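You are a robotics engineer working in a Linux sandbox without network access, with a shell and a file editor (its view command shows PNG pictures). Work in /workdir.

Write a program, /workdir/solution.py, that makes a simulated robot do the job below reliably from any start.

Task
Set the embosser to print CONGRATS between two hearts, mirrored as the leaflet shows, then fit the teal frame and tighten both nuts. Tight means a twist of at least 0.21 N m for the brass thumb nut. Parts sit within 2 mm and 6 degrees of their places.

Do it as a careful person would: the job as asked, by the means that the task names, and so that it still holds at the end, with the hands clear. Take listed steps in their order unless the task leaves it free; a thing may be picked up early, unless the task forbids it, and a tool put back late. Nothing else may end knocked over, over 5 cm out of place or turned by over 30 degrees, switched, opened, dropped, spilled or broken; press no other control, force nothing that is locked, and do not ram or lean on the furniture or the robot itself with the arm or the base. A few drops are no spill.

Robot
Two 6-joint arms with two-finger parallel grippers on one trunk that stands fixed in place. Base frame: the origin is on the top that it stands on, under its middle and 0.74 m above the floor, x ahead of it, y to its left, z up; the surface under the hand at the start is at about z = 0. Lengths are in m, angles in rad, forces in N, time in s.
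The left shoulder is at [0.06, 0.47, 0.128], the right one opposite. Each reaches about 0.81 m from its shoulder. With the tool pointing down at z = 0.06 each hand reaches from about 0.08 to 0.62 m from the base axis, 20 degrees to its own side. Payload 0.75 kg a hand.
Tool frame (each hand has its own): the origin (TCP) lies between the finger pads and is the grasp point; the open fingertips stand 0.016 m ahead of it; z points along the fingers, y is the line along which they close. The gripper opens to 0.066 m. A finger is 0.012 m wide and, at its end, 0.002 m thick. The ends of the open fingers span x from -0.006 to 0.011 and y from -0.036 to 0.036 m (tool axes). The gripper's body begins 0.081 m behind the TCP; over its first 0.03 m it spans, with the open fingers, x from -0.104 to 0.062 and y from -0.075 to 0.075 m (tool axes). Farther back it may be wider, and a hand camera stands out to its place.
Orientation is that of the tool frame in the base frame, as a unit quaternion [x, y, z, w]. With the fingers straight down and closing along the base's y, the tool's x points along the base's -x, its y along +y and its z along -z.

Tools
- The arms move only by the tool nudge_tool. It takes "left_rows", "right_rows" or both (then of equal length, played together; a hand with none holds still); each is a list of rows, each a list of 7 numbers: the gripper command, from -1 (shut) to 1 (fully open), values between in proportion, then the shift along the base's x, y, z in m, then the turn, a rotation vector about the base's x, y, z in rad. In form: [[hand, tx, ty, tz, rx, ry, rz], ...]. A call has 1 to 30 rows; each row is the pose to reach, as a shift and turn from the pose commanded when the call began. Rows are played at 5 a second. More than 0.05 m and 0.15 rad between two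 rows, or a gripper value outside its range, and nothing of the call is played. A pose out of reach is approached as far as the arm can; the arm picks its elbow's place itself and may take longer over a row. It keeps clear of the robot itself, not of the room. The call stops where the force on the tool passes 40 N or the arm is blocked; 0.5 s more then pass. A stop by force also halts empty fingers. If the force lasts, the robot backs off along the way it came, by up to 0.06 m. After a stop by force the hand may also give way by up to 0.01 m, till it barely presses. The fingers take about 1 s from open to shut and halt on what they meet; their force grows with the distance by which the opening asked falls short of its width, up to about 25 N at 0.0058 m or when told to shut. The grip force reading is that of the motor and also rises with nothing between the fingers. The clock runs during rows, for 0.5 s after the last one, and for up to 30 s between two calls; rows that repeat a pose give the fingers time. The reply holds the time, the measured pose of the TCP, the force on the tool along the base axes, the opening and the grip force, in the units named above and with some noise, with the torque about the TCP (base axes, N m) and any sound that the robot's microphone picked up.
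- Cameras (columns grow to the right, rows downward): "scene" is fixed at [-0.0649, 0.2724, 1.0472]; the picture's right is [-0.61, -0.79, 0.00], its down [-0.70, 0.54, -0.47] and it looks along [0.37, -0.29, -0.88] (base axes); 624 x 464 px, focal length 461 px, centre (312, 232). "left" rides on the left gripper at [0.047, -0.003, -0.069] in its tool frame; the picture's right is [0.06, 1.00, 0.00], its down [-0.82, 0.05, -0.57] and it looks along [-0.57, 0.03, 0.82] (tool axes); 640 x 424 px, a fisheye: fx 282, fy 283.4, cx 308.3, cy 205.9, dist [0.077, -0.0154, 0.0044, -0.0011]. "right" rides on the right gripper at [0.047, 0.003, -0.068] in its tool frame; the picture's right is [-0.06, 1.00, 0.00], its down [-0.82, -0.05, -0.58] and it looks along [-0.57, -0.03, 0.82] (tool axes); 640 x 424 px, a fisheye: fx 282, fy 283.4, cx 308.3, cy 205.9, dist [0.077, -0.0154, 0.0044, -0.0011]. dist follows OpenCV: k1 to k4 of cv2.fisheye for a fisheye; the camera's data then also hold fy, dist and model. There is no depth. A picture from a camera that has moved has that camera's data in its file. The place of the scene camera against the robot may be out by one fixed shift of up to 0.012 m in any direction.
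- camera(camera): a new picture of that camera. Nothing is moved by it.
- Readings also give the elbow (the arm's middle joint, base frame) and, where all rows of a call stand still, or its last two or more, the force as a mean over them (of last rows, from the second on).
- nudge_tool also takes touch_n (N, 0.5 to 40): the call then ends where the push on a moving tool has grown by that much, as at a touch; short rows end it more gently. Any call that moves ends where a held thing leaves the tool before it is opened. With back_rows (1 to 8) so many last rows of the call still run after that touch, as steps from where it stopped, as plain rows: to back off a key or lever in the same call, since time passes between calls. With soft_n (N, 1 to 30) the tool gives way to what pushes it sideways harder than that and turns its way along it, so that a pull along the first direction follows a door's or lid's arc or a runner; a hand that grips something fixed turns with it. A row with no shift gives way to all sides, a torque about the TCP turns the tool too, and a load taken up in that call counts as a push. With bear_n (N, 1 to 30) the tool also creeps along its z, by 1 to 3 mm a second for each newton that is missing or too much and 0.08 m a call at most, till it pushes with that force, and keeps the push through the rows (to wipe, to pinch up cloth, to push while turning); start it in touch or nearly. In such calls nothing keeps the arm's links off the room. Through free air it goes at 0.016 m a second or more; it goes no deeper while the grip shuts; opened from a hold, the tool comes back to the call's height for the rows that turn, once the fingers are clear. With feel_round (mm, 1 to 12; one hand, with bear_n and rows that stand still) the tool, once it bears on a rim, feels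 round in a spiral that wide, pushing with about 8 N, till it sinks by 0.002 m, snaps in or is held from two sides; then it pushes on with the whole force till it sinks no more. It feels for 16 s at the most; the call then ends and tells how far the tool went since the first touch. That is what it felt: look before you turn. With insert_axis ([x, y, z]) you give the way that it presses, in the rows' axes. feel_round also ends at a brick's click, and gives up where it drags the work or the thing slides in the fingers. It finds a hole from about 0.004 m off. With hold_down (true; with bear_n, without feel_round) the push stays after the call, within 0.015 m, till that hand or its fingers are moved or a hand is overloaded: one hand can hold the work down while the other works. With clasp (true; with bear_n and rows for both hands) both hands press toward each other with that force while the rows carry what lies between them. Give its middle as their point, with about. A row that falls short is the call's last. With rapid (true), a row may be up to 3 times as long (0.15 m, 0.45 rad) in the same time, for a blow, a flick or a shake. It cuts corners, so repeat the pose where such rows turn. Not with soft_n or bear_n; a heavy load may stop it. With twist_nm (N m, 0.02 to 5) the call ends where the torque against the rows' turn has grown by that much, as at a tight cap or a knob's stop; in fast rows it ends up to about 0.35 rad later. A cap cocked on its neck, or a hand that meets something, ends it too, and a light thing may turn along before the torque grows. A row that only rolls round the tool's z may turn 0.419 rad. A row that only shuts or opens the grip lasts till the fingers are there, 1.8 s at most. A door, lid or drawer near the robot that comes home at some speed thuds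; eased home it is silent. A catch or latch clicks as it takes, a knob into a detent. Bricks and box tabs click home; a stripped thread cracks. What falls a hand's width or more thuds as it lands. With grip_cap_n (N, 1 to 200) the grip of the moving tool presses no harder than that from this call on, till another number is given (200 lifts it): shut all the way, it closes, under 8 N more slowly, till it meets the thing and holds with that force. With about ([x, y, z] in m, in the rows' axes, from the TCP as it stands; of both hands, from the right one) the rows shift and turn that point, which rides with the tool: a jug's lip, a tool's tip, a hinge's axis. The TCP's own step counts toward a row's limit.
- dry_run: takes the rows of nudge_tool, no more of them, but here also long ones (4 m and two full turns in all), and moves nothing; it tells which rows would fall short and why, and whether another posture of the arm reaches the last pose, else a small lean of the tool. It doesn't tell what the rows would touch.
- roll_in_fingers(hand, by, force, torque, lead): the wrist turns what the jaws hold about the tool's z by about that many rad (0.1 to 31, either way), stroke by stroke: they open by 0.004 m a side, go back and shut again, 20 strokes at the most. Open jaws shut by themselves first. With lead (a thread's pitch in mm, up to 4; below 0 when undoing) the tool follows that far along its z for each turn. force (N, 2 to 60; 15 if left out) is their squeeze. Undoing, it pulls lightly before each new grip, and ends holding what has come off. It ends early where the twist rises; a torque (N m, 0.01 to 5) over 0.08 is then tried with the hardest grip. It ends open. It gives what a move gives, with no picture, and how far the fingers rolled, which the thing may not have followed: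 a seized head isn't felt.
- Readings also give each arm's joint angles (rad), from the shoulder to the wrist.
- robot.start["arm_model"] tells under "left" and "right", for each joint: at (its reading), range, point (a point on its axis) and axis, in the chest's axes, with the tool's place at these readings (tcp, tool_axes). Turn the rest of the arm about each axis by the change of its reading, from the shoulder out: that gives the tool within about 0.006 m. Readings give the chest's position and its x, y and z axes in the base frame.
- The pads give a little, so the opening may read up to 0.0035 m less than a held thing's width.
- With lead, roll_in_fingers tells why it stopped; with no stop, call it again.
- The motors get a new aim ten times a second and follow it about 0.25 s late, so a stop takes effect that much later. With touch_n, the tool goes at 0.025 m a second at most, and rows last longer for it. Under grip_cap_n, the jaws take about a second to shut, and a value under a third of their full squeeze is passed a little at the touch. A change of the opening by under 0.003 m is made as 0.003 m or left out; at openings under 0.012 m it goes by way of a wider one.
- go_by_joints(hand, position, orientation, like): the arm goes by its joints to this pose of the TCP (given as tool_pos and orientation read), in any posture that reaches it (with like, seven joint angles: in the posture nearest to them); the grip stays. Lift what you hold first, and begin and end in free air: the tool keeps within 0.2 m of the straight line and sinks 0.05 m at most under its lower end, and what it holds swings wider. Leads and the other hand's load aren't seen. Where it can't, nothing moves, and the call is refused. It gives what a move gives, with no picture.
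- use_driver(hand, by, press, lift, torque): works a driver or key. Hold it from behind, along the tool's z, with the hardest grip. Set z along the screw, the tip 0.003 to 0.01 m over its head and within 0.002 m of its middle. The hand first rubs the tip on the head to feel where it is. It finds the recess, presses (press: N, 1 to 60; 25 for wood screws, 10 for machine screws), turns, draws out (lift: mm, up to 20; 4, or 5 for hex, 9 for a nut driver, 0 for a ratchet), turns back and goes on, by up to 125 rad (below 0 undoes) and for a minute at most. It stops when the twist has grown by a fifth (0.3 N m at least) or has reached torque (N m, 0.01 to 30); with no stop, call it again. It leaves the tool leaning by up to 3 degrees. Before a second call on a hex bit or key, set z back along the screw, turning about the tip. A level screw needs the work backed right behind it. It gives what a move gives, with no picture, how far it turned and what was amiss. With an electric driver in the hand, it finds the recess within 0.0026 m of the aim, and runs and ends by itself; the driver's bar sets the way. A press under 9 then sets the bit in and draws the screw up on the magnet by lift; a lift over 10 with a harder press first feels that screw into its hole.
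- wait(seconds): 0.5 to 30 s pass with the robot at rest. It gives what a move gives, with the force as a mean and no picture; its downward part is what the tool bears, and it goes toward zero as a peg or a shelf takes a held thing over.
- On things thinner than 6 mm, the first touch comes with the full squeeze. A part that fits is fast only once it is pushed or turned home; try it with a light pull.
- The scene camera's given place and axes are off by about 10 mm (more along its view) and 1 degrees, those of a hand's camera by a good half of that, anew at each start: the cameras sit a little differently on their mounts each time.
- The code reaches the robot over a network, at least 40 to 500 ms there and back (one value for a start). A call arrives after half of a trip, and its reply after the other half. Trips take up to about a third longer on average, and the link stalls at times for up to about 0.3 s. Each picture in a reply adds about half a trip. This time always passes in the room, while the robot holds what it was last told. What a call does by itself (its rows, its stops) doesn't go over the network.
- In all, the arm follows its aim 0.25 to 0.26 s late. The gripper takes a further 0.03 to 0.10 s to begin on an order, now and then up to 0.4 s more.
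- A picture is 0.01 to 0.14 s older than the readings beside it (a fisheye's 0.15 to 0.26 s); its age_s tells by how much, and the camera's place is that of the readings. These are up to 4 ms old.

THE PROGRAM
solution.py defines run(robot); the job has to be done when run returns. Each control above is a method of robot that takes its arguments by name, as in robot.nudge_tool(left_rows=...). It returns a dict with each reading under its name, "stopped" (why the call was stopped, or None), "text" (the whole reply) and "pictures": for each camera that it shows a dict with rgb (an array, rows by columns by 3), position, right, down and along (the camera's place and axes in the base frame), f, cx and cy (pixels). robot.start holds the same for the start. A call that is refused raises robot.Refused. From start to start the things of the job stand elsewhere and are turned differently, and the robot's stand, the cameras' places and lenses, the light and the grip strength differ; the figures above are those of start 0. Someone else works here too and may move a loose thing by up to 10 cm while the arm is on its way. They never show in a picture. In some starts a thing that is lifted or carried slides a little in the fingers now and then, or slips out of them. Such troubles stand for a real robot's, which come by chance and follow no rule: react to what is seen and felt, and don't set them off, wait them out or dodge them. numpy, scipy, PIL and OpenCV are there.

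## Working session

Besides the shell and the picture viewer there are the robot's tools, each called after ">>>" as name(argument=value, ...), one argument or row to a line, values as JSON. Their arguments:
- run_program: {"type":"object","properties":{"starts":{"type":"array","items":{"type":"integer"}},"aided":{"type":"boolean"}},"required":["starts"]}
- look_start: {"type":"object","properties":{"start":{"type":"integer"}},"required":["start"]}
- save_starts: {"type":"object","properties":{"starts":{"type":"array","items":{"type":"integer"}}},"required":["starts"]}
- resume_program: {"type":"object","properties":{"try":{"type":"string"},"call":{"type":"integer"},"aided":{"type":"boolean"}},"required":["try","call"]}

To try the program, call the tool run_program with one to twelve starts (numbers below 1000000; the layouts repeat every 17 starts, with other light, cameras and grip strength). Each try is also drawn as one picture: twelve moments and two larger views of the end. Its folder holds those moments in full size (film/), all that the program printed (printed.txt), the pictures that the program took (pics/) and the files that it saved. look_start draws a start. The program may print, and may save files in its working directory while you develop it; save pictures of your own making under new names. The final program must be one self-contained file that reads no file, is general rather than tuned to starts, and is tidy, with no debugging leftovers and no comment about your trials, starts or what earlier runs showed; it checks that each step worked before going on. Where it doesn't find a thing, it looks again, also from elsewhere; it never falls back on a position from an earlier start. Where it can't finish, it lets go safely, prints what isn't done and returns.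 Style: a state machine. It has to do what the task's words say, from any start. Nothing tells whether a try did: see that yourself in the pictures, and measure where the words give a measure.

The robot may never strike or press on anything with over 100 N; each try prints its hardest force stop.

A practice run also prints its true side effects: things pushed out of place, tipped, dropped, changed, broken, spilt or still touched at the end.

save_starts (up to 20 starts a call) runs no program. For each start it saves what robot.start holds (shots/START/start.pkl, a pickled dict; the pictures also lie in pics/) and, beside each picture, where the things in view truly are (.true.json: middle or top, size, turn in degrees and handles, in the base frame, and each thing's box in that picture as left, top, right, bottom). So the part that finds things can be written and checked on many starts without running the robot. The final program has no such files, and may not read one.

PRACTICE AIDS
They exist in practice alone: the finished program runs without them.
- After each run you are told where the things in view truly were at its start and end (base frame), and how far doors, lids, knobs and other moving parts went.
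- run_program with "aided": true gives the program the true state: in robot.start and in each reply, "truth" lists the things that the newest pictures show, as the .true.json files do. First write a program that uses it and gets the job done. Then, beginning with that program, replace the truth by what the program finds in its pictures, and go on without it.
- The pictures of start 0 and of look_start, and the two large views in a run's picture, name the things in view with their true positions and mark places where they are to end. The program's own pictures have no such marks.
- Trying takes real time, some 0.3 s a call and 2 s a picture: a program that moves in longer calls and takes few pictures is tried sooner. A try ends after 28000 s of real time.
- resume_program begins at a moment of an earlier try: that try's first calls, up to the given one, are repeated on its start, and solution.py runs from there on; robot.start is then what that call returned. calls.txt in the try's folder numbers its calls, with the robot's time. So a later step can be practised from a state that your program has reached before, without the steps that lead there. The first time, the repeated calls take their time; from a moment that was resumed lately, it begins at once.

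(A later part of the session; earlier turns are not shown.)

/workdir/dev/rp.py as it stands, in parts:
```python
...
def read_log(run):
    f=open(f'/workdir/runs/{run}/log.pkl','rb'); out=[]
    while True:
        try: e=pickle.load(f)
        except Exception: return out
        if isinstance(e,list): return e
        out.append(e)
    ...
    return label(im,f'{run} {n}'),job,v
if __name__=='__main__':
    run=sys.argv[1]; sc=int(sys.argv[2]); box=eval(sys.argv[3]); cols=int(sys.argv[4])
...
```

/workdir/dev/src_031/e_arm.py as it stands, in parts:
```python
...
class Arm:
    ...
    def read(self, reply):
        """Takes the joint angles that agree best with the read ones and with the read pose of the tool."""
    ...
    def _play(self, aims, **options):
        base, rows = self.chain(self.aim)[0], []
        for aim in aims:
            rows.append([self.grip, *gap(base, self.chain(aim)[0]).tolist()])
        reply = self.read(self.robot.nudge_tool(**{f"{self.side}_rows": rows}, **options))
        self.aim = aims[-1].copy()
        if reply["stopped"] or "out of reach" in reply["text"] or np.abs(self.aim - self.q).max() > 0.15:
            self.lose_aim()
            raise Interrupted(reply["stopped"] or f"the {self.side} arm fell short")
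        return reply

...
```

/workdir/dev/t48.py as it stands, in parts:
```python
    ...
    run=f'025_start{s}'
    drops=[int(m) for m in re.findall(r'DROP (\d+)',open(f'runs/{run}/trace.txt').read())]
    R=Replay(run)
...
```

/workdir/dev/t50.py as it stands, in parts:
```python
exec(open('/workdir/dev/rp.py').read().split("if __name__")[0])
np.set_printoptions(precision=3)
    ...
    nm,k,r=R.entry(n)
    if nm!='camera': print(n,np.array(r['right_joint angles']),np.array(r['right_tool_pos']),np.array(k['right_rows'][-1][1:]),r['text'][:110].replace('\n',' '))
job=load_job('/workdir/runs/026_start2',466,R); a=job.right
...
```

```bash
cd /workdir; sed -n '/approach tile 8/,$p' runs/031_start34/trace.txt | cut -c1-170 | head -24; cat > dev/t52.py <<'EOF'
exec(open('/workdir/dev/rp.py').read().split("if __name__")[0])
import glob
np.set_printoptions(precision=2)
for run in sorted(glob.glob('runs/031_*')+glob.glob('runs/023_*')):
    run=run.split('/')[1]
    if 'fell short' not in open(f'runs/{run}/trace.txt').read(): continue
    L=read_log(run); c=0
    for n,(nm,k,r) in enumerate(L):
        if nm=='nudge_tool' and ('reach' in r['text'] or 'short' in r['text']):
            t=r['text']; i=min(x for x in (t.find('reach'),t.find('short')) if x>=0); c+=1
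            if c<4: print(run,n,len(k.get('right_rows',[])),np.array(r['right_joint angles']),np.array(r['right_tool_pos'])*1e3,t[max(0,i-60):i+130].replace('\n',' '))
EOF
python3 dev/t52.py
```

```text
214 t=516 approach tile 8 (T) right
   pic 217 right rail:43/48 frame:29/30! parts PS[E]♥n[T]n
217 t=526 grasp tile 8 (T) right
   STOP the right arm fell short
218 t=529 recover tile 8 (T) right
   pic 221 right rail:49/52 frame:42/42 parts PS[E]♥n[T]n
221 t=532 choose tile 8 (T) right
   grip right [ 162.3 -389.5   -0. ] direct False cost 15.5 open 0.038 q [0.38, -0.4, 2.73, 0.22, 0.95, 0.77] cpu 0.5
221 t=532 approach tile 8 (T) right
   STOP the right arm fell short
223 t=536 recover tile 8 (T) right
   pic 226 right rail:60/116! frame:182/235 parts [P]SE♥[n][T]n
226 t=540 choose tile 8 (T) right
   grip right [ 161.9 -389.5   -0.1] direct False cost 15.9 open 0.038 q [0.4, -0.42, 2.74, 0.23, 0.95, -2.35] cpu 0.6
226 t=540 approach tile 8 (T) right
   STOP the right arm fell short
228 t=549 recover tile 8 (T) right
   pic 230 right  parts PS[E]♥n[T]n
230 t=550 choose tile 8 (T) right
   grip right [ 162.2 -389.5   -0.1] direct False cost 17.1 open 0.038 q [0.87, -0.01, 2.48, -0.11, 1.23, -0.11] cpu 0.8
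230 t=550 approach tile 8 (T) right
   STOP the right arm fell short
232 t=560 recover tile 8 (T) right
   pic 235 right rail:17/17! frame:6/38! parts PS[E]♥n[T]n
023_start4 74 15 [ 1.17 -0.56  0.    2.68  0.01  1.03  1.26] [ 114.2 -336.1   56.5] 257] right_elbow: [0.018, -0.569, 0.4139] right hand out of reach, approached as far as the arm can: row 6 (row 6: the arm would meet the robot's body; short by 0.005 m and 0.0 rad) right jo
023_start4 82 15 [ 1.17 -0.56  0.    2.68  0.01  1.03 -1.88] [ 114.6 -335.    58.2] 881] right_elbow: [0.017, -0.5709, 0.414] right hand out of reach, approached as far as the arm can: row 6 (row 6: the arm would meet the robot's body; short by 0.004 m and 0.0 rad) right jo
023_start7 64 14 [ 0.26 -0.47  0.    2.69  0.    0.92  0.81] [ 211.3 -429.5   41.5] 81] right_elbow: [-0.021, -0.4911, 0.422] right hand out of reach, approached as far as the arm can: row 10 (row 10: the arm would meet the robot's body; short by 0.008 m and 0.0 rad) right 
023_start7 72 14 [ 0.28 -0.5   0.    2.68  0.    0.95 -2.31] [ 208.7 -427.2   47.9] ] right_elbow: [-0.0291, -0.4949, 0.4201] right hand out of reach, approached as far as the arm can: row 8 (row 8: the arm would meet the robot's body; short by 0.004 m and 0.0 rad) right jo
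023_start7 79 14 [ 0.29 -0.48  0.    2.67 -0.    0.95 -0.74] [ 211.5 -425.3   47.4] 8] right_elbow: [-0.022, -0.4939, 0.4218] right hand out of reach, approached as far as the arm can: row 8 (row 8: the arm would meet the robot's body; short by 0.004 m and 0.0 rad) right jo
023_start9 125 16 [ 0.84 -0.62  0.    2.63  0.03  1.13  1.76] [ 152.  -357.5   78.5] 61] right_elbow: [-0.023, -0.563, 0.4069] right hand out of reach, approached as far as the arm can: row 13 (row 13: the arm would meet the robot's body; short by 0.005 m and 0.017 rad) righ
023_start9 131 16 [ 0.89 -0.7   0.    2.59  0.04  1.27 -1.41] [ 138.8 -361.9  101.7] 12] right_elbow: [-0.033, -0.5848, 0.396] right hand out of reach, approached as far as the arm can: row 12 (row 12: the arm would meet the robot's body; short by 0.016 m and 0.0 rad) right 
023_start9 136 5 [ 0.85 -0.66  0.    2.66  0.04  1.16  0.14] [ 142.6 -366.6   77.1] 43] right_elbow: [-0.031, -0.573, 0.4008] right hand out of reach, approached as far as the arm can: row 3 (row 3: the arm would meet the robot's body; short by 0.008 m and 0.0 rad) right jo
031_start14 189 15 [ 0.89 -0.55  0.    2.64 -0.08  1.07 -1.31] [ 166.4 -361.2   67.8] 9] right_elbow: [-0.0079, -0.5531, 0.415] right hand out of reach, approached as far as the arm can: row 3 (row 3: the arm would meet the robot's body; short by 0.009 m and 0.0 rad) right jo
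031_start14 195 18 [ 0.84 -0.59  0.    2.63 -0.07  1.12  1.8 ] [ 167.9 -368.6   75.8] 05] right_elbow: [-0.018, -0.558, 0.4099] right hand out of reach, approached as far as the arm can: row 16 (row 16: the arm would meet the robot's body; short by 0.004 m and 0.0 rad) right 
031_start34 218 14 [ 0.77 -0.38  0.    2.66 -0.04  1.05 -0.25] [ 162.1 -381.2   37.9] 253] right_elbow: [0.02, -0.5091, 0.4288] right hand out of reach, approached as far as the arm can: row 10 (row 10: the arm would meet the robot's body; short by 0.005 m and 0.0 rad) right 
031_start34 223 20 [ 0.63 -0.52  0.    2.6   0.04  1.24  0.07] [ 161.2 -386.9   75.9] 3] right_elbow: [-0.018, -0.5268, 0.4181] right hand out of reach, approached as far as the arm can: row 7 (row 7: the arm would meet the robot's body; short by 0.001 m and 0.087 rad) right 
031_start34 228 30 [ 0.4  -0.62  0.    2.57  0.2   1.32 -2.28] [ 163.6 -385.2  101.4] 6] right_elbow: [-0.0551, -0.519, 0.4071] right hand out of reach, approached as far as the arm can: row 27 (row 27: the arm would meet the robot's body; short by 0.014 m and 0.0 rad) right 
031_start38 77 14 [ 1.15 -0.57  0.    2.67  0.02  1.05  1.25] [ 115.8 -337.1   60. ] 48] right_elbow: [0.0149, -0.5721, 0.413] right hand out of reach, approached as far as the arm can: row 4 (row 4: the arm would meet the robot's body; short by 0.008 m and 0.0 rad) right jo
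031_start38 85 14 [ 1.19 -0.59  0.    2.67  0.02  1.08 -1.86] [ 110.2 -338.    64.6] .859] right_elbow: [0.0159, -0.579, 0.41] right hand out of reach, approached as far as the arm can: row 3 (row 3: the arm would meet the robot's body; short by 0.008 m and 0.0 rad) right jo
031_start41 60 15 [ 0.28 -0.47  0.    2.69 -0.    0.92  0.85] [ 211.4 -427.3   42. ] 46] right_elbow: [-0.0189, -0.492, 0.423] right hand out of reach, approached as far as the arm can: row 10 (row 10: the arm would meet the robot's body; short by 0.004 m and 0.0 rad) right 
031_start41 68 15 [ 0.28 -0.49  0.    2.68 -0.01  0.94 -2.28] [ 211.2 -428.2   45.7] 281] right_elbow: [-0.025, -0.494, 0.421] right hand out of reach, approached as far as the arm can: row 10 (row 10: the arm would meet the robot's body; short by 0.006 m and 0.0 rad) right 
031_start41 76 15 [ 0.28 -0.49  0.    2.68  0.    0.95 -0.73] [ 210.9 -425.3   47.3] 3] right_elbow: [-0.025, -0.4951, 0.4212] right hand out of reach, approached as far as the arm can: row 9 (row 9: the arm would meet the robot's body; short by 0.003 m and 0.0 rad) right jo
```

```bash
cd /workdir; wc -l src/*.py; cat src/a_math.py src/e_arm.py
```

```text
    92 src/a_math.py
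   223 src/b_edges.py
   201 src/c_parts.py
    87 src/d_belief.py
   288 src/e_arm.py
   432 src/f_scene.py
   113 src/g_plan.py
   175 src/h_steps.py
   490 src/i_job.py
     4 src/z_run.py
  2105 total
import collections
import enum
import itertools
import math

import cv2
import numpy as np
from scipy.spatial.transform import Rotation

MM = 0.001
DEG = math.pi / 180
X_AXIS, Y_AXIS, UP = np.eye(3)


# ---------------------------------------------------------------- rigid motions

def rot(vector):
    return cv2.Rodrigues(np.asarray(vector, float))[0]


def rotvec(matrix):
    return Rotation.from_matrix(matrix).as_rotvec()


def pose(R=None, p=(0, 0, 0)):
    T = np.eye(4)
    if R is not None:
        T[:3, :3] = R
    T[:3, 3] = p
    return T


def shift(x=0.0, y=0.0, z=0.0):
    return pose(None, (x, y, z))


def flat(x, y, yaw, z=0.0):
    return pose(rot(UP * yaw), (x, y, z))


def yaw_of(T):
    return math.atan2(T[1, 0] - T[0, 1], T[0, 0] + T[1, 1])


def tilt_of(T):
    return math.acos(np.clip(T[2, 2], -1, 1))


def inv(T):
    return pose(T[:3, :3].T, -T[:3, :3].T @ T[:3, 3])


def apply(T, points):
    return np.asarray(points, float) @ T[:3, :3].T + T[:3, 3]


def step_to_pose(step):
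    return pose(rot(step[3:]), step[:3])


def pose_to_step(T):
    return np.r_[T[:3, 3], rotvec(T[:3, :3])]


def gap(T, goal):
    """The shift and the turn, in the base's axes, from one pose to another."""
    return np.r_[goal[:3, 3] - T[:3, 3], rotvec(goal[:3, :3] @ T[:3, :3].T)]


def adjoint(T):
    """Carries a small step (shift, turn) from T's own axes into the axes that T is given in."""
    R, p = T[:3, :3], T[:3, 3]
    return np.block([[R, np.cross(p, R.T).T], [np.zeros((3, 3)), R]])


def spread(*sigmas):
    return np.diag(np.square(sigmas))


def wrap(angle):
    return (angle + math.pi) % (2 * math.pi) - math.pi


def unit(v):
    v = np.asarray(v, float)
    return v / (np.linalg.norm(v, axis=-1, keepdims=True) + 1e-12)


def orthonormal(columns):
    u, _, vt = np.linalg.svd(np.array(columns, float).T)
    return u @ vt



# ---------------------------------------------------------------- the arms

DOWN = pose(np.diag([-1.0, 1.0, -1.0]))     # the tool pointing down, its camera towards the robot
FULL_OPENING, FULL_SQUEEZE = 66 * MM, 200


class Interrupted(Exception):
    """A move was stopped or fell far short."""


class Drive:
    """How an arm's joints trail their aims: by a sag under gravity, and by a play against the way they go.

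    It is learnt from move to move, together with the offset between the true aim and the one reckoned here.
    """

    SAG = np.diag([0, 0.065, 0.029, 0.02, 0.03, 0]) + np.diag([0, -0.037, 0, 0, 0], 1)
    PLAY = np.array([4.6, 10.5, 7.6, 2.2, 1.7, 5.5]) * 1e-3
    SCATTER = np.array([1.2, 2.0, 1.5, 2.0, 2.2, 2.5]) * 1e-3
    WANDER = 0.75 * MM

    def __init__(self):
        self.bias, self.play = np.zeros(6), self.PLAY.copy()
        self.cov = spread(*mm(3, 3, 3), 0.008, 0.008, 0.008, *self.SCATTER, *self.PLAY / 6)

    def lead(self, J, way=0):
        return self.SAG @ J[2] + self.bias + way * self.play

    def doubt_aim(self, sigma):
        self.cov[:6], self.cov[:, :6] = 0, 0
        self.cov[:6, :6] = anyhow(sigma, 3 * sigma)

    def learn(self, T, J, lag, way, travel):
        """Takes the lag after a free move; gives the change that the reckoned aim needs."""
        self.cov[6:12, 6:12] += spread(*self.SCATTER / 3) * min(0.02 + travel, 1)
        offset = np.linalg.solve(J, np.block([[np.eye(3), np.zeros((3, 3))], [np.zeros((3, 3)), T[:3, :3]]]))
        moved = way != 0
        H = np.hstack([offset, np.eye(6), np.diag(way)])[moved]
        noise = spread(*self.SCATTER[moved]) + self.WANDER ** 2 * H[:, :3] @ H[:, :3].T
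        gain = self.cov @ H.T @ np.linalg.inv(H @ self.cov @ H.T + noise)
        change = gain @ (lag - self.lead(J, way))[moved]
        self.cov -= gain @ H @ self.cov
        self.bias += change[6:12]
        self.play += change[12:]
        return -offset @ change[:6]


class Arm:
    """One arm. Its true joint angles are the read ones plus an error that the cameras measure."""

    JOINTS = [0, 1, 3, 4, 5, 6]
    SHOULDER, WRIST = [1], [3, 4, 5]
    WOBBLE = np.array([0.7, 0.9, 1.2, 2.0, 2.0, 2.0]) * 1e-3
    STRAIGHT_ELBOW = 0.45

    def __init__(self, robot, side, belief):
        self.robot, self.side, self.belief = robot, side, belief
        start, model = robot.start, robot.start["arm_model"][side]
        chest = pose(orthonormal(start["chest axes"]), start["chest position"])
        self.home = np.array(model["at"])[self.JOINTS]
        self.limits = np.array(model["range"])[self.JOINTS].T
        self.points = apply(chest, np.array(model["point"])[self.JOINTS])
        self.axes = unit(np.array(model["axis"])[self.JOINTS] @ chest[:3, :3].T)
        self.home_pose = chest @ pose(orthonormal(model["tool_axes"]), model["tcp"])
        self.shoulder = self.points[1]
        self.roll_way = np.eye(6)[5] * np.sign(self.axes[5] @ self.home_pose[:3, 2])

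        self.error = np.zeros(12)           # a lasting part, and a part that changes with the posture
        belief.enrol(self, spread(*np.array([1.2, 1.2, 1.5, 3, 3, 4]) * DEG, *self.WOBBLE))
        picture = start["pictures"][side]
        self.lens = Lens(picture)
        given = pose(orthonormal([picture["right"], picture["down"], picture["along"]]), picture["position"])
        self.camera = Thing(belief, "camera", None, inv(self.home_pose) @ given,
                            spread(*mm(4, 4, 7), 0.01, 0.01, 0.01), self)

        self.q = self.home.copy()
        self.opening, self.grip = start[f"{side}_opening"], 1.0
        self.drive, self.trim = Drive(), np.zeros(6)
        self.aim = self.q + self.drive.lead(self.jacobian(self.q)[1])

    # -- kinematics

    def chain(self, q):
        """The tool's pose, and the twist that each joint gives it."""
        R, p, twists = np.eye(3), np.zeros(3), np.zeros((2, 6, 3))
        for i, (axis, point, turn) in enumerate(zip(self.axes, self.points, q - self.home)):
            twists[0, i], twists[1, i] = R @ point + p, R @ axis
            R = R @ rot(axis * turn)
            p = twists[0, i] - R @ point
        return pose(R, p) @ self.home_pose, np.vstack([np.cross(twists[0], twists[1]).T, twists[1].T])

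    def tool_at(self, q):
        return self.chain(q + self.error[:6] + self.error[6:])[0]

    def pose(self):
        return self.tool_at(self.q)

    def sensitivity(self):
        S = np.zeros((6, len(self.belief.cov)))
        S[:, self.slot] = np.tile(self.chain(self.q + self.error[:6] + self.error[6:])[1], 2)
        return S

    def correct(self, step):
        self.error += step

    def jacobian(self, q):
        T, twists = self.chain(q)
        return T, adjoint(shift(*-T[:3, 3])) @ twists

    def _miss(self, q, T):
        now, J = self.jacobian(q)
        return gap(now, T), J

    def solve(self, T, near=None, roll_slack=0.0):
        """Joint readings that put the true tool at T, or None. The last joint may stop short by roll_slack."""
        error = self.error[:6] + self.error[6:]
        if near is None:
            way = T[:3, 3] - self.shoulder
            q = np.array([math.atan2(way[1], way[0]) * self.axes[0, 2], 0.2, 1.4, 0, 1.5, 0])
            q[5] = rotvec(self.chain(q)[0][:3, :3].T @ T[:3, :3])[2] * self.roll_way[5]
        else:
            q = near + error
        for _ in range(20):
            miss, J = self._miss(q, T)
            if np.abs(miss).max() < 1e-5:
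                break
            step = np.linalg.solve(J.T @ J + 1e-6 * np.eye(6), J.T @ miss)
            q = q + step / max(1.0, np.abs(step).max() / 0.4)
        else:
            return None
        q = q - error
        if near is None:
            q[5] = wrap(q[5])
        allowed = q.clip(self.limits[0] + 0.06, self.limits[1] - 0.06)
        if q[2] < self.STRAIGHT_ELBOW or np.any(np.abs(q - allowed) > [0, 0, 0, 0, 0, roll_slack]):
            return None
        return allowed

    def fine_step(self, now, goal):
        """The turns of shoulder and wrist that take a held pose to the goal's place and heading,
        and the shift and turn that the wrist contributes."""
        J = (adjoint(shift(*-now[:3, 3])) @ self.sensitivity()[:, self.slot])[[0, 1, 2, 5], :6]
        step = np.zeros(6)
        step[self.SHOULDER + self.WRIST] = np.linalg.solve(J[:, self.SHOULDER + self.WRIST], gap(now, goal)[[0, 1, 2, 5]])
        return step, J[:, self.WRIST] @ step[self.WRIST]

    # -- readings

    def read(self, reply):
        """Takes the joint angles that agree best with the read ones and with the read pose of the tool."""
        side = self.side
        q = np.array(reply[f"{side}_joint angles"])[self.JOINTS]
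        miss, J = self._miss(q, pose(Rotation.from_quat(reply[f"{side}_orientation"]).as_matrix(),
                                     reply[f"{side}_tool_pos"]))
        weighted = J.T / np.square([0.1 * MM, 0.0008]).repeat(3)
        q = q + np.linalg.solve(weighted @ J + np.eye(6) / 0.0007 ** 2, weighted @ miss)
        travel = np.abs(q - self.q) @ [1, 1, 1, 1, 1, 0.3]
        keep = math.exp(-travel / 0.5 - min(travel, 0.02))
        self.error[6:] *= keep
        self.belief.fade(slice(self.slot.start + 6, self.slot.stop), keep, (1 - keep ** 2) * spread(*self.WOBBLE))
        self.q, self.opening = q, reply[f"{side}_opening"]
        return reply

    def snap(self):
        return self.robot.camera(camera=self.side)["pictures"][self.side]["rgb"]

    # -- moves

    def lose_aim(self):
        """After a stop the robot aims so as to stay where it is."""
        self.aim = self.q + self.drive.lead(self.jacobian(self.q)[1])
        self.drive.doubt_aim(2.5 * MM)

    def _play(self, aims, **options):
        base, rows = self.chain(self.aim)[0], []
        for aim in aims:
            rows.append([self.grip, *gap(base, self.chain(aim)[0]).tolist()])
        reply = self.read(self.robot.nudge_tool(**{f"{self.side}_rows": rows}, **options))
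        self.aim = aims[-1].copy()
        if reply["stopped"] or "out of reach" in reply["text"] or np.abs(self.aim - self.q).max() > 0.15:
            self.lose_aim()
            raise Interrupted(reply["stopped"] or f"the {self.side} arm fell short")
        return reply

    def _drive(self, aims):
        steps = []
        for a, b in zip([self.aim] + aims, aims):
            step = gap(self.chain(a)[0], self.chain(b)[0])
            count = math.ceil(max(np.linalg.norm(step[:3]) / 0.045, np.linalg.norm(step[3:]) / 0.135, 1))
            steps += list(np.linspace(a, b, count + 1)[1:])
        steps += steps[-1:]
        for first in range(0, len(steps), 30):
            self._play(steps[first:first + 30])
            if self.grip == -1 and self.opening < 8 * MM:
                raise Interrupted("the fingers are empty")

    def _paced(self, knots, speed):
        """Joint angles along the knots, one for each row, easing in and out."""
        steps = [gap(self.chain(a)[0], self.chain(b)[0]) for a, b in zip(knots, knots[1:])]
        along = np.cumsum([0] + [max(np.linalg.norm(step[:3]) / (0.2 * speed), np.linalg.norm(step[3:]) / 0.11, 1e-6)
                                 for step in steps])
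        count = math.ceil(along[-1] + min(4.0, 2 * along[-1]))
        pace = np.minimum(np.minimum(np.arange(1, count + 1) / 3, (np.arange(count, 0, -1) / 4) ** 1.5), 1)
        return np.stack([np.interp(np.cumsum(pace) / pace.sum() * along[-1], along, joint)
                         for joint in np.transpose(knots)], 1)

    def follow(self, legs, speed=0.12, touching=False):
        """Goes through the legs, each a list of joint angles that leads on from the one before."""
        before, start, place, way, aims = self.q, self.q, self.q, np.zeros(6), []
        self.trim = np.zeros(6)
        for leg in legs:
            for q in self._paced([start, *leg], speed):
                driven = np.abs(q - place) > 0.0015
                way, place = np.where(driven, np.sign(q - place), way), np.where(driven, q, place)
                aims.append((q + self.drive.lead(self.jacobian(q)[1], way)).clip(*self.limits))
            start = leg[-1]
        if aims:
            self._drive(aims)
        if aims and not touching:
            travel = np.abs(self.q - before)
            self.aim += self.drive.learn(*self.jacobian(self.q), self.aim - self.q, way * (travel > 0.004), travel.sum())

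    def turn_joints(self, step, joints):
        """Turns only the given joints. The others are aimed at the middle of their play, where they stay put.
        A joint leaps as it breaks loose, so a short turn takes a run-up."""
        way = np.zeros(6)
        way[joints] = np.sign(step[joints]) * (np.abs(step[joints]) > 0.0016)
        step, before = step * (way != 0), self.q
        start = self.q + self.drive.lead(self.jacobian(self.q)[1], way) + self.trim
        goal = start + step
        short = (way != 0) & (np.abs(step) < 0.006) & np.isin(range(6), self.WRIST)
        start = np.where(short, goal - way * (0.01 + 2 * self.drive.play), start)
        self._drive([start] * (1 + short.any()) + [start + share * (goal - start) for share in (0.4, 0.75, 1)])
        if joints is self.WRIST:
            self.trim[joints] += np.clip((step - self.q + before) / 2, -0.003, 0.003)[joints]

    def straight(self, q_from, T, roll_slack=0.2):
        """A leg on which the tool goes straight to T, or None."""
        start = self.tool_at(q_from)
        step = gap(start, T)
        count = math.ceil(max(np.linalg.norm(step[:3]) / 0.015, np.linalg.norm(step[3:]) / 0.2, 1))
        leg = [q_from]
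        for share in np.arange(1, count + 1) / count:
            leg.append(self.solve(pose(rot(step[3:] * share) @ start[:3, :3], start[:3, 3] + step[:3] * share),
                                  leg[-1], roll_slack))
            if leg[-1] is None:
                return None
        return leg[1:]

    def glide(self, T, speed=0.05, touching=False):
        leg = self.straight(self.q, T)
        if leg is None:
            raise Interrupted(f"the {self.side} arm cannot reach")
        self.follow([leg], speed, touching)

    def settle(self, T, within, tries=3):
        for _ in range(tries):
            self.glide(T)
            if np.linalg.norm(gap(self.pose(), T)[:3]) < within:
                break

    def set_opening(self, opening):
        self.grip = float(np.clip(2 * opening / FULL_OPENING - 1, -1, 1))
        self._play([self.aim] * 2, grip_cap_n=FULL_SQUEEZE)

    def _sweep(self, step, pace):
        shares = np.linspace(0, 1, min(math.ceil(abs(step[5]) / pace), 24) + 1)[1:]
        return [self.aim + share * step for share in (*shares, 1, 1)]

    def roll(self, turn):
        """Rolls the last joint briskly, clockwise from behind."""
        self._play(self._sweep(turn * self.roll_way, 0.42), rapid=True)

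    def screw(self, turn, pace, pitch, squeeze, twist):
        """Shuts the fingers and rolls them down a thread; tells whether the twist rose as far as given.
        Shutting and rolling are one call, so that the twist counts from nothing."""
        sink = turn / (2 * math.pi) * pitch / self.jacobian(self.q)[1][2, 1]
        self.grip = -1.0
        try:
            self._play([self.aim] * 4 + self._sweep(turn * self.roll_way - sink * np.eye(6)[1], pace),
                       rapid=pace > 0.14, grip_cap_n=squeeze, twist_nm=twist)
        except Interrupted as stop:
            if "torque" not in str(stop):
                raise
            return True
        return False
```

```bash
cd /workdir; cat src/g_plan.py src/h_steps.py
```

```text
# ---------------------------------------------------------------- keeping clear

PAGE = pose(rot(X_AXIS * (math.pi / 2 - PAGE_LEAN + 0.05)))
SOLID = {
    "rail": [(np.eye(4), mm(-162, -28, 0), mm(162, 28, 20))] +
            [(np.eye(4), mm(x - 4, -4, 0), mm(x + 4, 4, 42)) for x in (-143, 143)],
    "frame": [(np.eye(4), mm(-160, -22, 0), mm(160, 22, 10))],
    "nut": [(flat(0, 0, turn), mm(-13, -8, 0), mm(13, 8, 18)) for turn in np.arange(4) * math.pi / 4],
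    # with the leaflet go the wall behind it and the leaflets of the next workplaces
    "leaflet": [(PAGE, mm(a, -30, -150), mm(b, 315, 0)) for a, b in ((-213, 213), (420, 950), (-950, -420))] +
               [(np.eye(4), mm(-1200, 185, 0), mm(1200, 500, 900))],
}
TILE_SOLID = [(np.eye(4), mm(-8.8, -9.5, 0), mm(8.8, 9.5, 26)), (np.eye(4), *TILE_BOXES[1])]
HAND_SOLID = [(np.eye(4), mm(-104, -75, -260), mm(62, 75, -81)), (np.eye(4), mm(-25, -60, -81), mm(62, 60, -40)),
              (np.eye(4), mm(-21, -45, -40), mm(19, 45, 16))]


def hand_points(opening):
    """Points on the skin of the fingers, the camera and the gripper's body, in the tool frame."""
    points = [np.linspace(hull, np.roll(hull, 1, 0), 7).reshape(-1, 3) for hull in finger_hulls(opening)]
    for xs, ys, zs in (((35, 62), (-15, 15), (-55,)), ((-35, 0, 35), range(-75, 76, 25), (-81, -115)),
                       ((-104, -70, 62), (-35, 0, 35), (-81, -115)), ((-50, 50), (-50, 50), (-160, -210))):
        points.append(mm(*itertools.product(xs, ys, zs)))
    return np.vstack(points)


def leaning(towards, angle):
    """The turn that leans a downward tool so that it points that far towards a level direction."""
    return pose(rot(np.cross(unit([*towards[:2], 0]), UP) * angle))


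class Room:
    """The boxes that a hand, and what it holds, has to keep clear of. Alone: the other hand will be out of the way."""

    def __init__(self, scene, arm, but=(), alone=False):
        boxes = [(np.eye(4), mm(-48, -48, 0), mm(48, 48, 95)), (np.eye(4), mm(-45, -30, 0), mm(25, 45, 600))]
        for other in scene.arms:
            for turn in (0, math.pi / 4):
                base = flat(*other.shoulder[:2], turn)
                boxes += [(base, mm(-95, -40, 0), mm(95, 40, 20)), (base, mm(-40, -95, 0), mm(40, 95, 20)),
                          (base, mm(-45, -45, 0), mm(45, 45, 200))]
            if other is not arm and not alone:
                boxes += moved_boxes(HAND_SOLID, other.pose())
        held = [thing for thing in scene.things() if thing.carrier is arm]
        for thing in scene.things():
            if thing not in held and thing not in but:
                boxes += moved_boxes(SOLID.get(thing.kind, TILE_SOLID), thing.pose())
        boxes += scene.clutter
        self.arm = arm
        self.back = np.array([inv(B) for B, _, _ in boxes])
        self.middle = np.array([(lo + hi) / 2 for _, lo, hi in boxes])
        self.half = np.array([(hi - lo) / 2 for _, lo, hi in boxes])
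        self.load = np.zeros((0, 3))
        for thing in held:
            for box in moved_boxes(SOLID.get(thing.kind, TILE_SOLID), thing.local):
                ends = corners(box)
                self.load = np.vstack([self.load, *np.linspace(ends[:4], ends[4:], 40 if thing is scene.frame else 2)])

    def distances(self, points):
        local = np.einsum("bij,nj->bni", self.back[:, :3, :3], points) + self.back[:, None, :3, 3]
        beyond = np.abs(local - self.middle[:, None]) - self.half[:, None]
        return (np.linalg.norm(np.maximum(beyond, 0), axis=2) + np.minimum(beyond.max(2), 0)).min(0)

    def clearance(self, poses, opening, floor=-0.02):
        """The least distance of the hand and its load from the boxes, and from a level floor."""
        skin = np.vstack([hand_points(opening), self.load])
        return min(min(self.distances(points).min(), points[:, 2].min() - floor)
                   for points in (apply(T, skin) for T in poses))

    def lifted(self, q, rise, pull=0.0):
        """The joints with the tool raised, and drawn towards the shoulder; at full stretch the shoulder alone lifts."""
        T = self.arm.tool_at(q)
        way = (T[:3, 3] - self.arm.shoulder) * (1, 1, 0)
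        pull = min(pull, max(np.linalg.norm(way) - 0.2, 0))
        raised = self.arm.solve(shift(*(rise * UP - pull * unit(way))) @ T, q, 0.2)
        if raised is None:
            turn = np.array([0, rise / np.linalg.norm(way), 0, 0, 0, 0])
            raised = max(q + turn, q - turn, key=lambda joints: self.arm.tool_at(joints)[2, 3])
        return raised

    def route(self, goal, opening):
        """Legs from where the arm is to the goal: the lowest way that stays well clear."""
        arm, best = self.arm, None
        ends = [arm.tool_at(q) for q in (arm.q, goal)]
        enough = min(0.012, self.clearance(ends, opening, LETTER_TOP) - 0.001)
        lowest = min(T[2, 3] for T in ends)
        for level, pull in itertools.product(lowest + np.array([0, 0.02, 0.045, 0.08, 0.13, 0.2]), (0, 0.07, 0.15)):
            up, over = [self.lifted(q, max(level - T[2, 3], 0), pull) for q, T in zip((arm.q, goal), ends)]
            stations = [arm.q, up, over, goal]
            path = [q for a, b in zip(stations, stations[1:])
                    for q in np.linspace(a, b, 2 + int(np.abs(b - a) @ [25, 25, 20, 10, 10, 5]))[1:]]
            clearance = self.clearance([arm.tool_at(q) for q in path], opening, LETTER_TOP)
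            if best is None or clearance > best[0] + 0.002:
                best = clearance, stations
            if clearance >= enough:
                break
        stations = best[1]
        return [list(np.linspace(a, b, 5)[1:]) for a, b in zip(stations, stations[1:]) if np.abs(b - a).max() > 1e-4]

    def vantage(self, target, distance, yaws):
        """Joints at which the camera sees the target above the fingertips, as nearly from above as can be."""
        arm = self.arm
        sight = unit([-math.sin(12 * DEG), 0, math.cos(12 * DEG)])
        for farther, lean, yaw in itertools.product((1, 1.2, 1.45), np.arange(0, 41, 10) * DEG, yaws):
            T = leaning(target - arm.shoulder, lean) @ flat(0, 0, yaw) @ DOWN @ pose(rot(Y_AXIS * 8 * DEG))
            T[:3, 3] = target - T[:3, :3] @ (arm.camera.local[:3, 3] + sight * distance * farther)
            q = arm.solve(T)
            if q is not None and np.linalg.norm((T[:3, 3] - arm.shoulder)[:2]) > 0.16 and \
                    self.clearance([T], FULL_OPENING) > 0.025:
                return q
        return None


# ---------------------------------------------------------------- the steps, and how to grip for them

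HOVER = 45 * MM
TURNING_OPENING = 38 * MM
THREAD_PITCH = 1 * MM


class Step:
    """One part to be fitted.

    homes: the poses on the rail that count; mouth: how far above its home it begins to engage;
    key points: those that have to be within the slack of their places by then;
    catch: how far into the mouth it is surely engaged; rest: the height to which it then slides by itself.
    """

    def __init__(self, name, kind, homes, mouth, key_points, slack, catch=2.2 * MM, rest=0.0):
        self.name, self.kind, self.homes = name, kind, homes
        self.mouth, self.key_points, self.slack = mouth, np.array(key_points), slack
        self.catch, self.rest = catch, rest
        self.home = self.part = None
        self.may_be_home = self.verified = self.done = False
        self.tries = 0

    def is_home(self, part, raised=0.0):
        """Whether a part that rides on the rail is in its place, or at most so much above it."""
        off = inv(self.home) @ part.local
        heights = apply(off, np.c_[self.key_points, np.zeros(len(self.key_points))])[:, 2]
        if self.kind == "nut":
            return np.linalg.norm(off[:2, 3]) < 2.5 * MM and heights.max() < 1.25 * raised + 2 * MM
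        return np.linalg.norm(off[:2, 3]) < 2 * MM and heights.max() < 1.5 * MM and abs(yaw_of(off)) < 6 * DEG


def name_of(kind):
    return "heart" if kind == "♥" else kind


def list_steps():
    half_turns = [np.eye(4), flat(0, 0, math.pi)]
    steps = [Step(f"tile {index + 1} ({name_of(letter)})", letter,
                  [pocket(index) @ turn for turn in half_turns[:1 + (letter in SAME_UPSIDE_DOWN)]],
                  RAIL_TOP - POCKET_FLOOR, mm(*itertools.product((-9, 9), (-14, 14))), 0.5 * MM)
             for index, letter in enumerate(WORD)]
    steps.append(Step("the frame", "frame", [shift(z=RAIL_TOP) @ turn for turn in half_turns],
                      STUD_TOP - RAIL_TOP, mm((-143, 0), (143, 0)), 0.55 * MM))
    for side, x in (("right", STUD_X), ("left", -STUD_X)):
        steps.append(Step(f"the {side} nut", "nut",
                          [flat(x, 0, turn, RAIL_TOP + FRAME_HEIGHT) for turn in np.arange(12) * 30 * DEG],
                          STUD_TOP - RAIL_TOP - FRAME_HEIGHT, mm((0, 0)), 0.5 * MM, 3 * MM, NUT_REST))
    return steps


class Jaws:
    """How a kind of part is gripped: its width, the openings to come with, where the pads go, from which sides,
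    and how far the tool may lean if the part is to be fitted with that grip."""

    def __init__(self, width, openings, height, offset, turns, fitting_lean=0):
        self.width, self.openings = width * MM, mm(*openings)
        self.height, self.offset = height * MM, offset * MM
        self.turns, self.fitting_lean = np.array(turns) * DEG, fitting_lean * DEG

    def holds(self, leans):
        """The poses of the tool in the part's axes, each with its lean about the line that the fingers close on."""
        for lean, turn in itertools.product(leans, self.turns):
            yield flat(0, 0, turn, self.height + abs(lean) * 6 * MM) @ pose(rot(Y_AXIS * lean)) @ \
                shift(self.offset, 0, 12 * MM) @ DOWN, lean


TILE_JAWS = Jaws(18.5, (38, 32, 27), 15, 2.5, (0, 90, 180, 270))
JAWS = {"frame": Jaws(44, (58, 52), 6.5, 2.5, (0, 180)), "nut": Jaws(28, (46, 40, 35), 10, 0, range(0, 360, 20), 15)}


class Grip:
    def __init__(self, arm, q, hold, opening, direct, cost):
        self.arm, self.q, self.hold, self.opening, self.direct, self.cost = arm, q, hold, opening, direct, cost


def strain(q):
    """A cost for a nearly straight elbow, and for a wrist that is rolled nearly to its stop."""
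    return 12 * max(0.85 - q[2], 0) + 3 * max(abs(q[5]) - 2.8, 0)


def crowding(arm, T):
    """A cost for a hand so near its own shoulder that the robot may not let it get there."""
    points = apply(T, hand_points(FULL_OPENING)) - arm.shoulder
    return 50 * max(0.095 - np.hypot(*points[points[:, 2] < 0.03, :2].T).min(), 0)


def best_home(scene, step, arm, hold):
    """The cost of fitting a part that is held so, and the home to take it to; None if the arm cannot.
    The camera should look along the rail: over its empty pockets, or from its end."""
    options = []
    for home in step.homes:
        q = arm.solve(scene.rail.pose() @ shift(z=step.mouth + 4 * MM) @ home @ hold)
        heading = yaw_of(home @ hold @ DOWN)
        if q is not None and (step.kind == "nut" or abs(math.sin(heading)) < 0.3):
            wanted = math.pi if step.kind == "nut" and home[0, 3] > 0 else 0
            options.append((strain(q) + abs(wrap(heading - wanted)), home))
    return min(options, key=lambda option: option[0], default=None)


def plan_grip(scene, step, T, but, leans=(0, 12, -12, 23, -23, 34, -34), shun=()):
    """The best grip on a part that stands at T. A direct one takes it home; any other takes it to a better place."""
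    jaws, best = JAWS.get(step.kind, TILE_JAWS), None
    for arm in scene.arms:
        room = Room(scene, arm, but, alone=True)
        for hold, lean in jaws.holds(np.array(leans) * DEG):
            may_finish = abs(lean) <= jaws.fitting_lean
            if best and best.cost < 8 * abs(lean) + (0 if may_finish else 12):
                break
            q = arm.solve(T @ hold, roll_slack=0.13)
            if q is None:
                continue
            finish = best_home(scene, step, arm, hold) if may_finish else None
            cost = strain(q) + 8 * abs(lean) + (finish[0] if finish else 12)
            cost += 0.15 * abs(q[5] - arm.q[5]) + sum(
                15 for tool in shun if np.linalg.norm(gap(tool, arm.tool_at(q)) * [1, 1, 1, 0.02, 0.02, 0.02]) < 0.008)
            if best and cost > best.cost:
                continue
            way = [arm.tool_at(joints) for joints in np.linspace(q, room.lifted(q, HOVER), 4)]
            cost += crowding(arm, way[0])
            for rank, opening in enumerate(jaws.openings):
                clearance = room.clearance(way, opening)
                total = cost + 0.6 * rank + 0.5 * max(7 - clearance / MM, 0) + 4 * max(2.5 - clearance / MM, 0)
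                if clearance > 0 and (best is None or total < best.cost):
                    best = Grip(arm, q, hold, opening, finish is not None, total)
    return best


def plan_relay(scene, step, arm, part):
    """A free place on the table where the arm can set the part down, and from which a direct grip takes it home."""
    room, hold = Room(scene, arm, [part]), inv(part.local)
    opening = JAWS.get(step.kind, TILE_JAWS).openings[1]
    spots = np.array([(x, y, 0.005) for x in np.arange(0.14, 0.5, 0.015) for y in np.arange(-0.35, 0.12, 0.015)])
    spots = spots[np.linalg.norm((spots - arm.shoulder)[:, :2], axis=1) < 0.66]
    costs = np.linalg.norm(spots - part.position(), axis=1) + 10 * np.maximum(0.05 - room.distances(spots), 0)
    for other in scene.arms:
        costs += 4 * np.maximum(np.linalg.norm((spots - other.shoulder)[:, :2], axis=1) - 0.55, 0)
    found = []
    for spot in spots[np.argsort(costs)[:240:3]]:
        for turn in np.array([0, 45, -45, 90, -90, 135, -135, 180]) * DEG:
            T = flat(*spot[:2], yaw_of(part.pose()) + turn)
            q = arm.solve(T @ hold)
            if q is None or strain(q) > 2 or room.clearance([T @ hold, shift(z=HOVER) @ T @ hold], opening) < 8 * MM:
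                continue
            grip = plan_grip(scene, step, T, [part], leans=(0, 12, -12))
            if grip and grip.direct:
                found.append((grip.cost + strain(q) + 0.2 * abs(turn), T))
                if found[-1][0] < 2 or len(found) > 12:
                    return min(found, key=lambda entry: entry[0])[1]
    return min(found, key=lambda entry: entry[0])[1] if found else None


def on_nut(nut, lean, heading=0.0):
    """The pose of the tool that turns a nut: on its axis, with the fingertips just under its knurl."""
    return shift(*nut.position() + 12 * MM * UP) @ lean @ flat(0, 0, heading, 8.3 * MM) @ DOWN


def plan_strokes(scene, arm, nut, lean):
    """The joints at which the strokes on a nut begin, and how far each may turn; None if the arm cannot.
    The camera should begin by looking along the rail."""
    room, q = Room(scene, arm, [nut], alone=True), arm.solve(on_nut(nut, lean), roll_slack=1)
    if q is None or q[2] < 0.6:
        return None
    rolls = np.arange(-2.9, 2.95, 0.1)
    starts = [np.r_[q[:5], roll * arm.roll_way[5]] for roll in rolls]
    tools = [arm.tool_at(joints) for joints in starts]
    clear = [room.clearance([T, shift(z=0.02) @ T], TURNING_OPENING) > 4 * MM for T in tools]
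    outward = unit(nut.position() - scene.rail.position())
    for count in (30, 20, 12, 6):
        options = [first for first in range(len(rolls) - count) if all(clear[first:first + count + 1])]
        if options:
            return starts[max(options, key=lambda first: tools[first][:3, 0] @ outward)], count * 0.1
    return None
```

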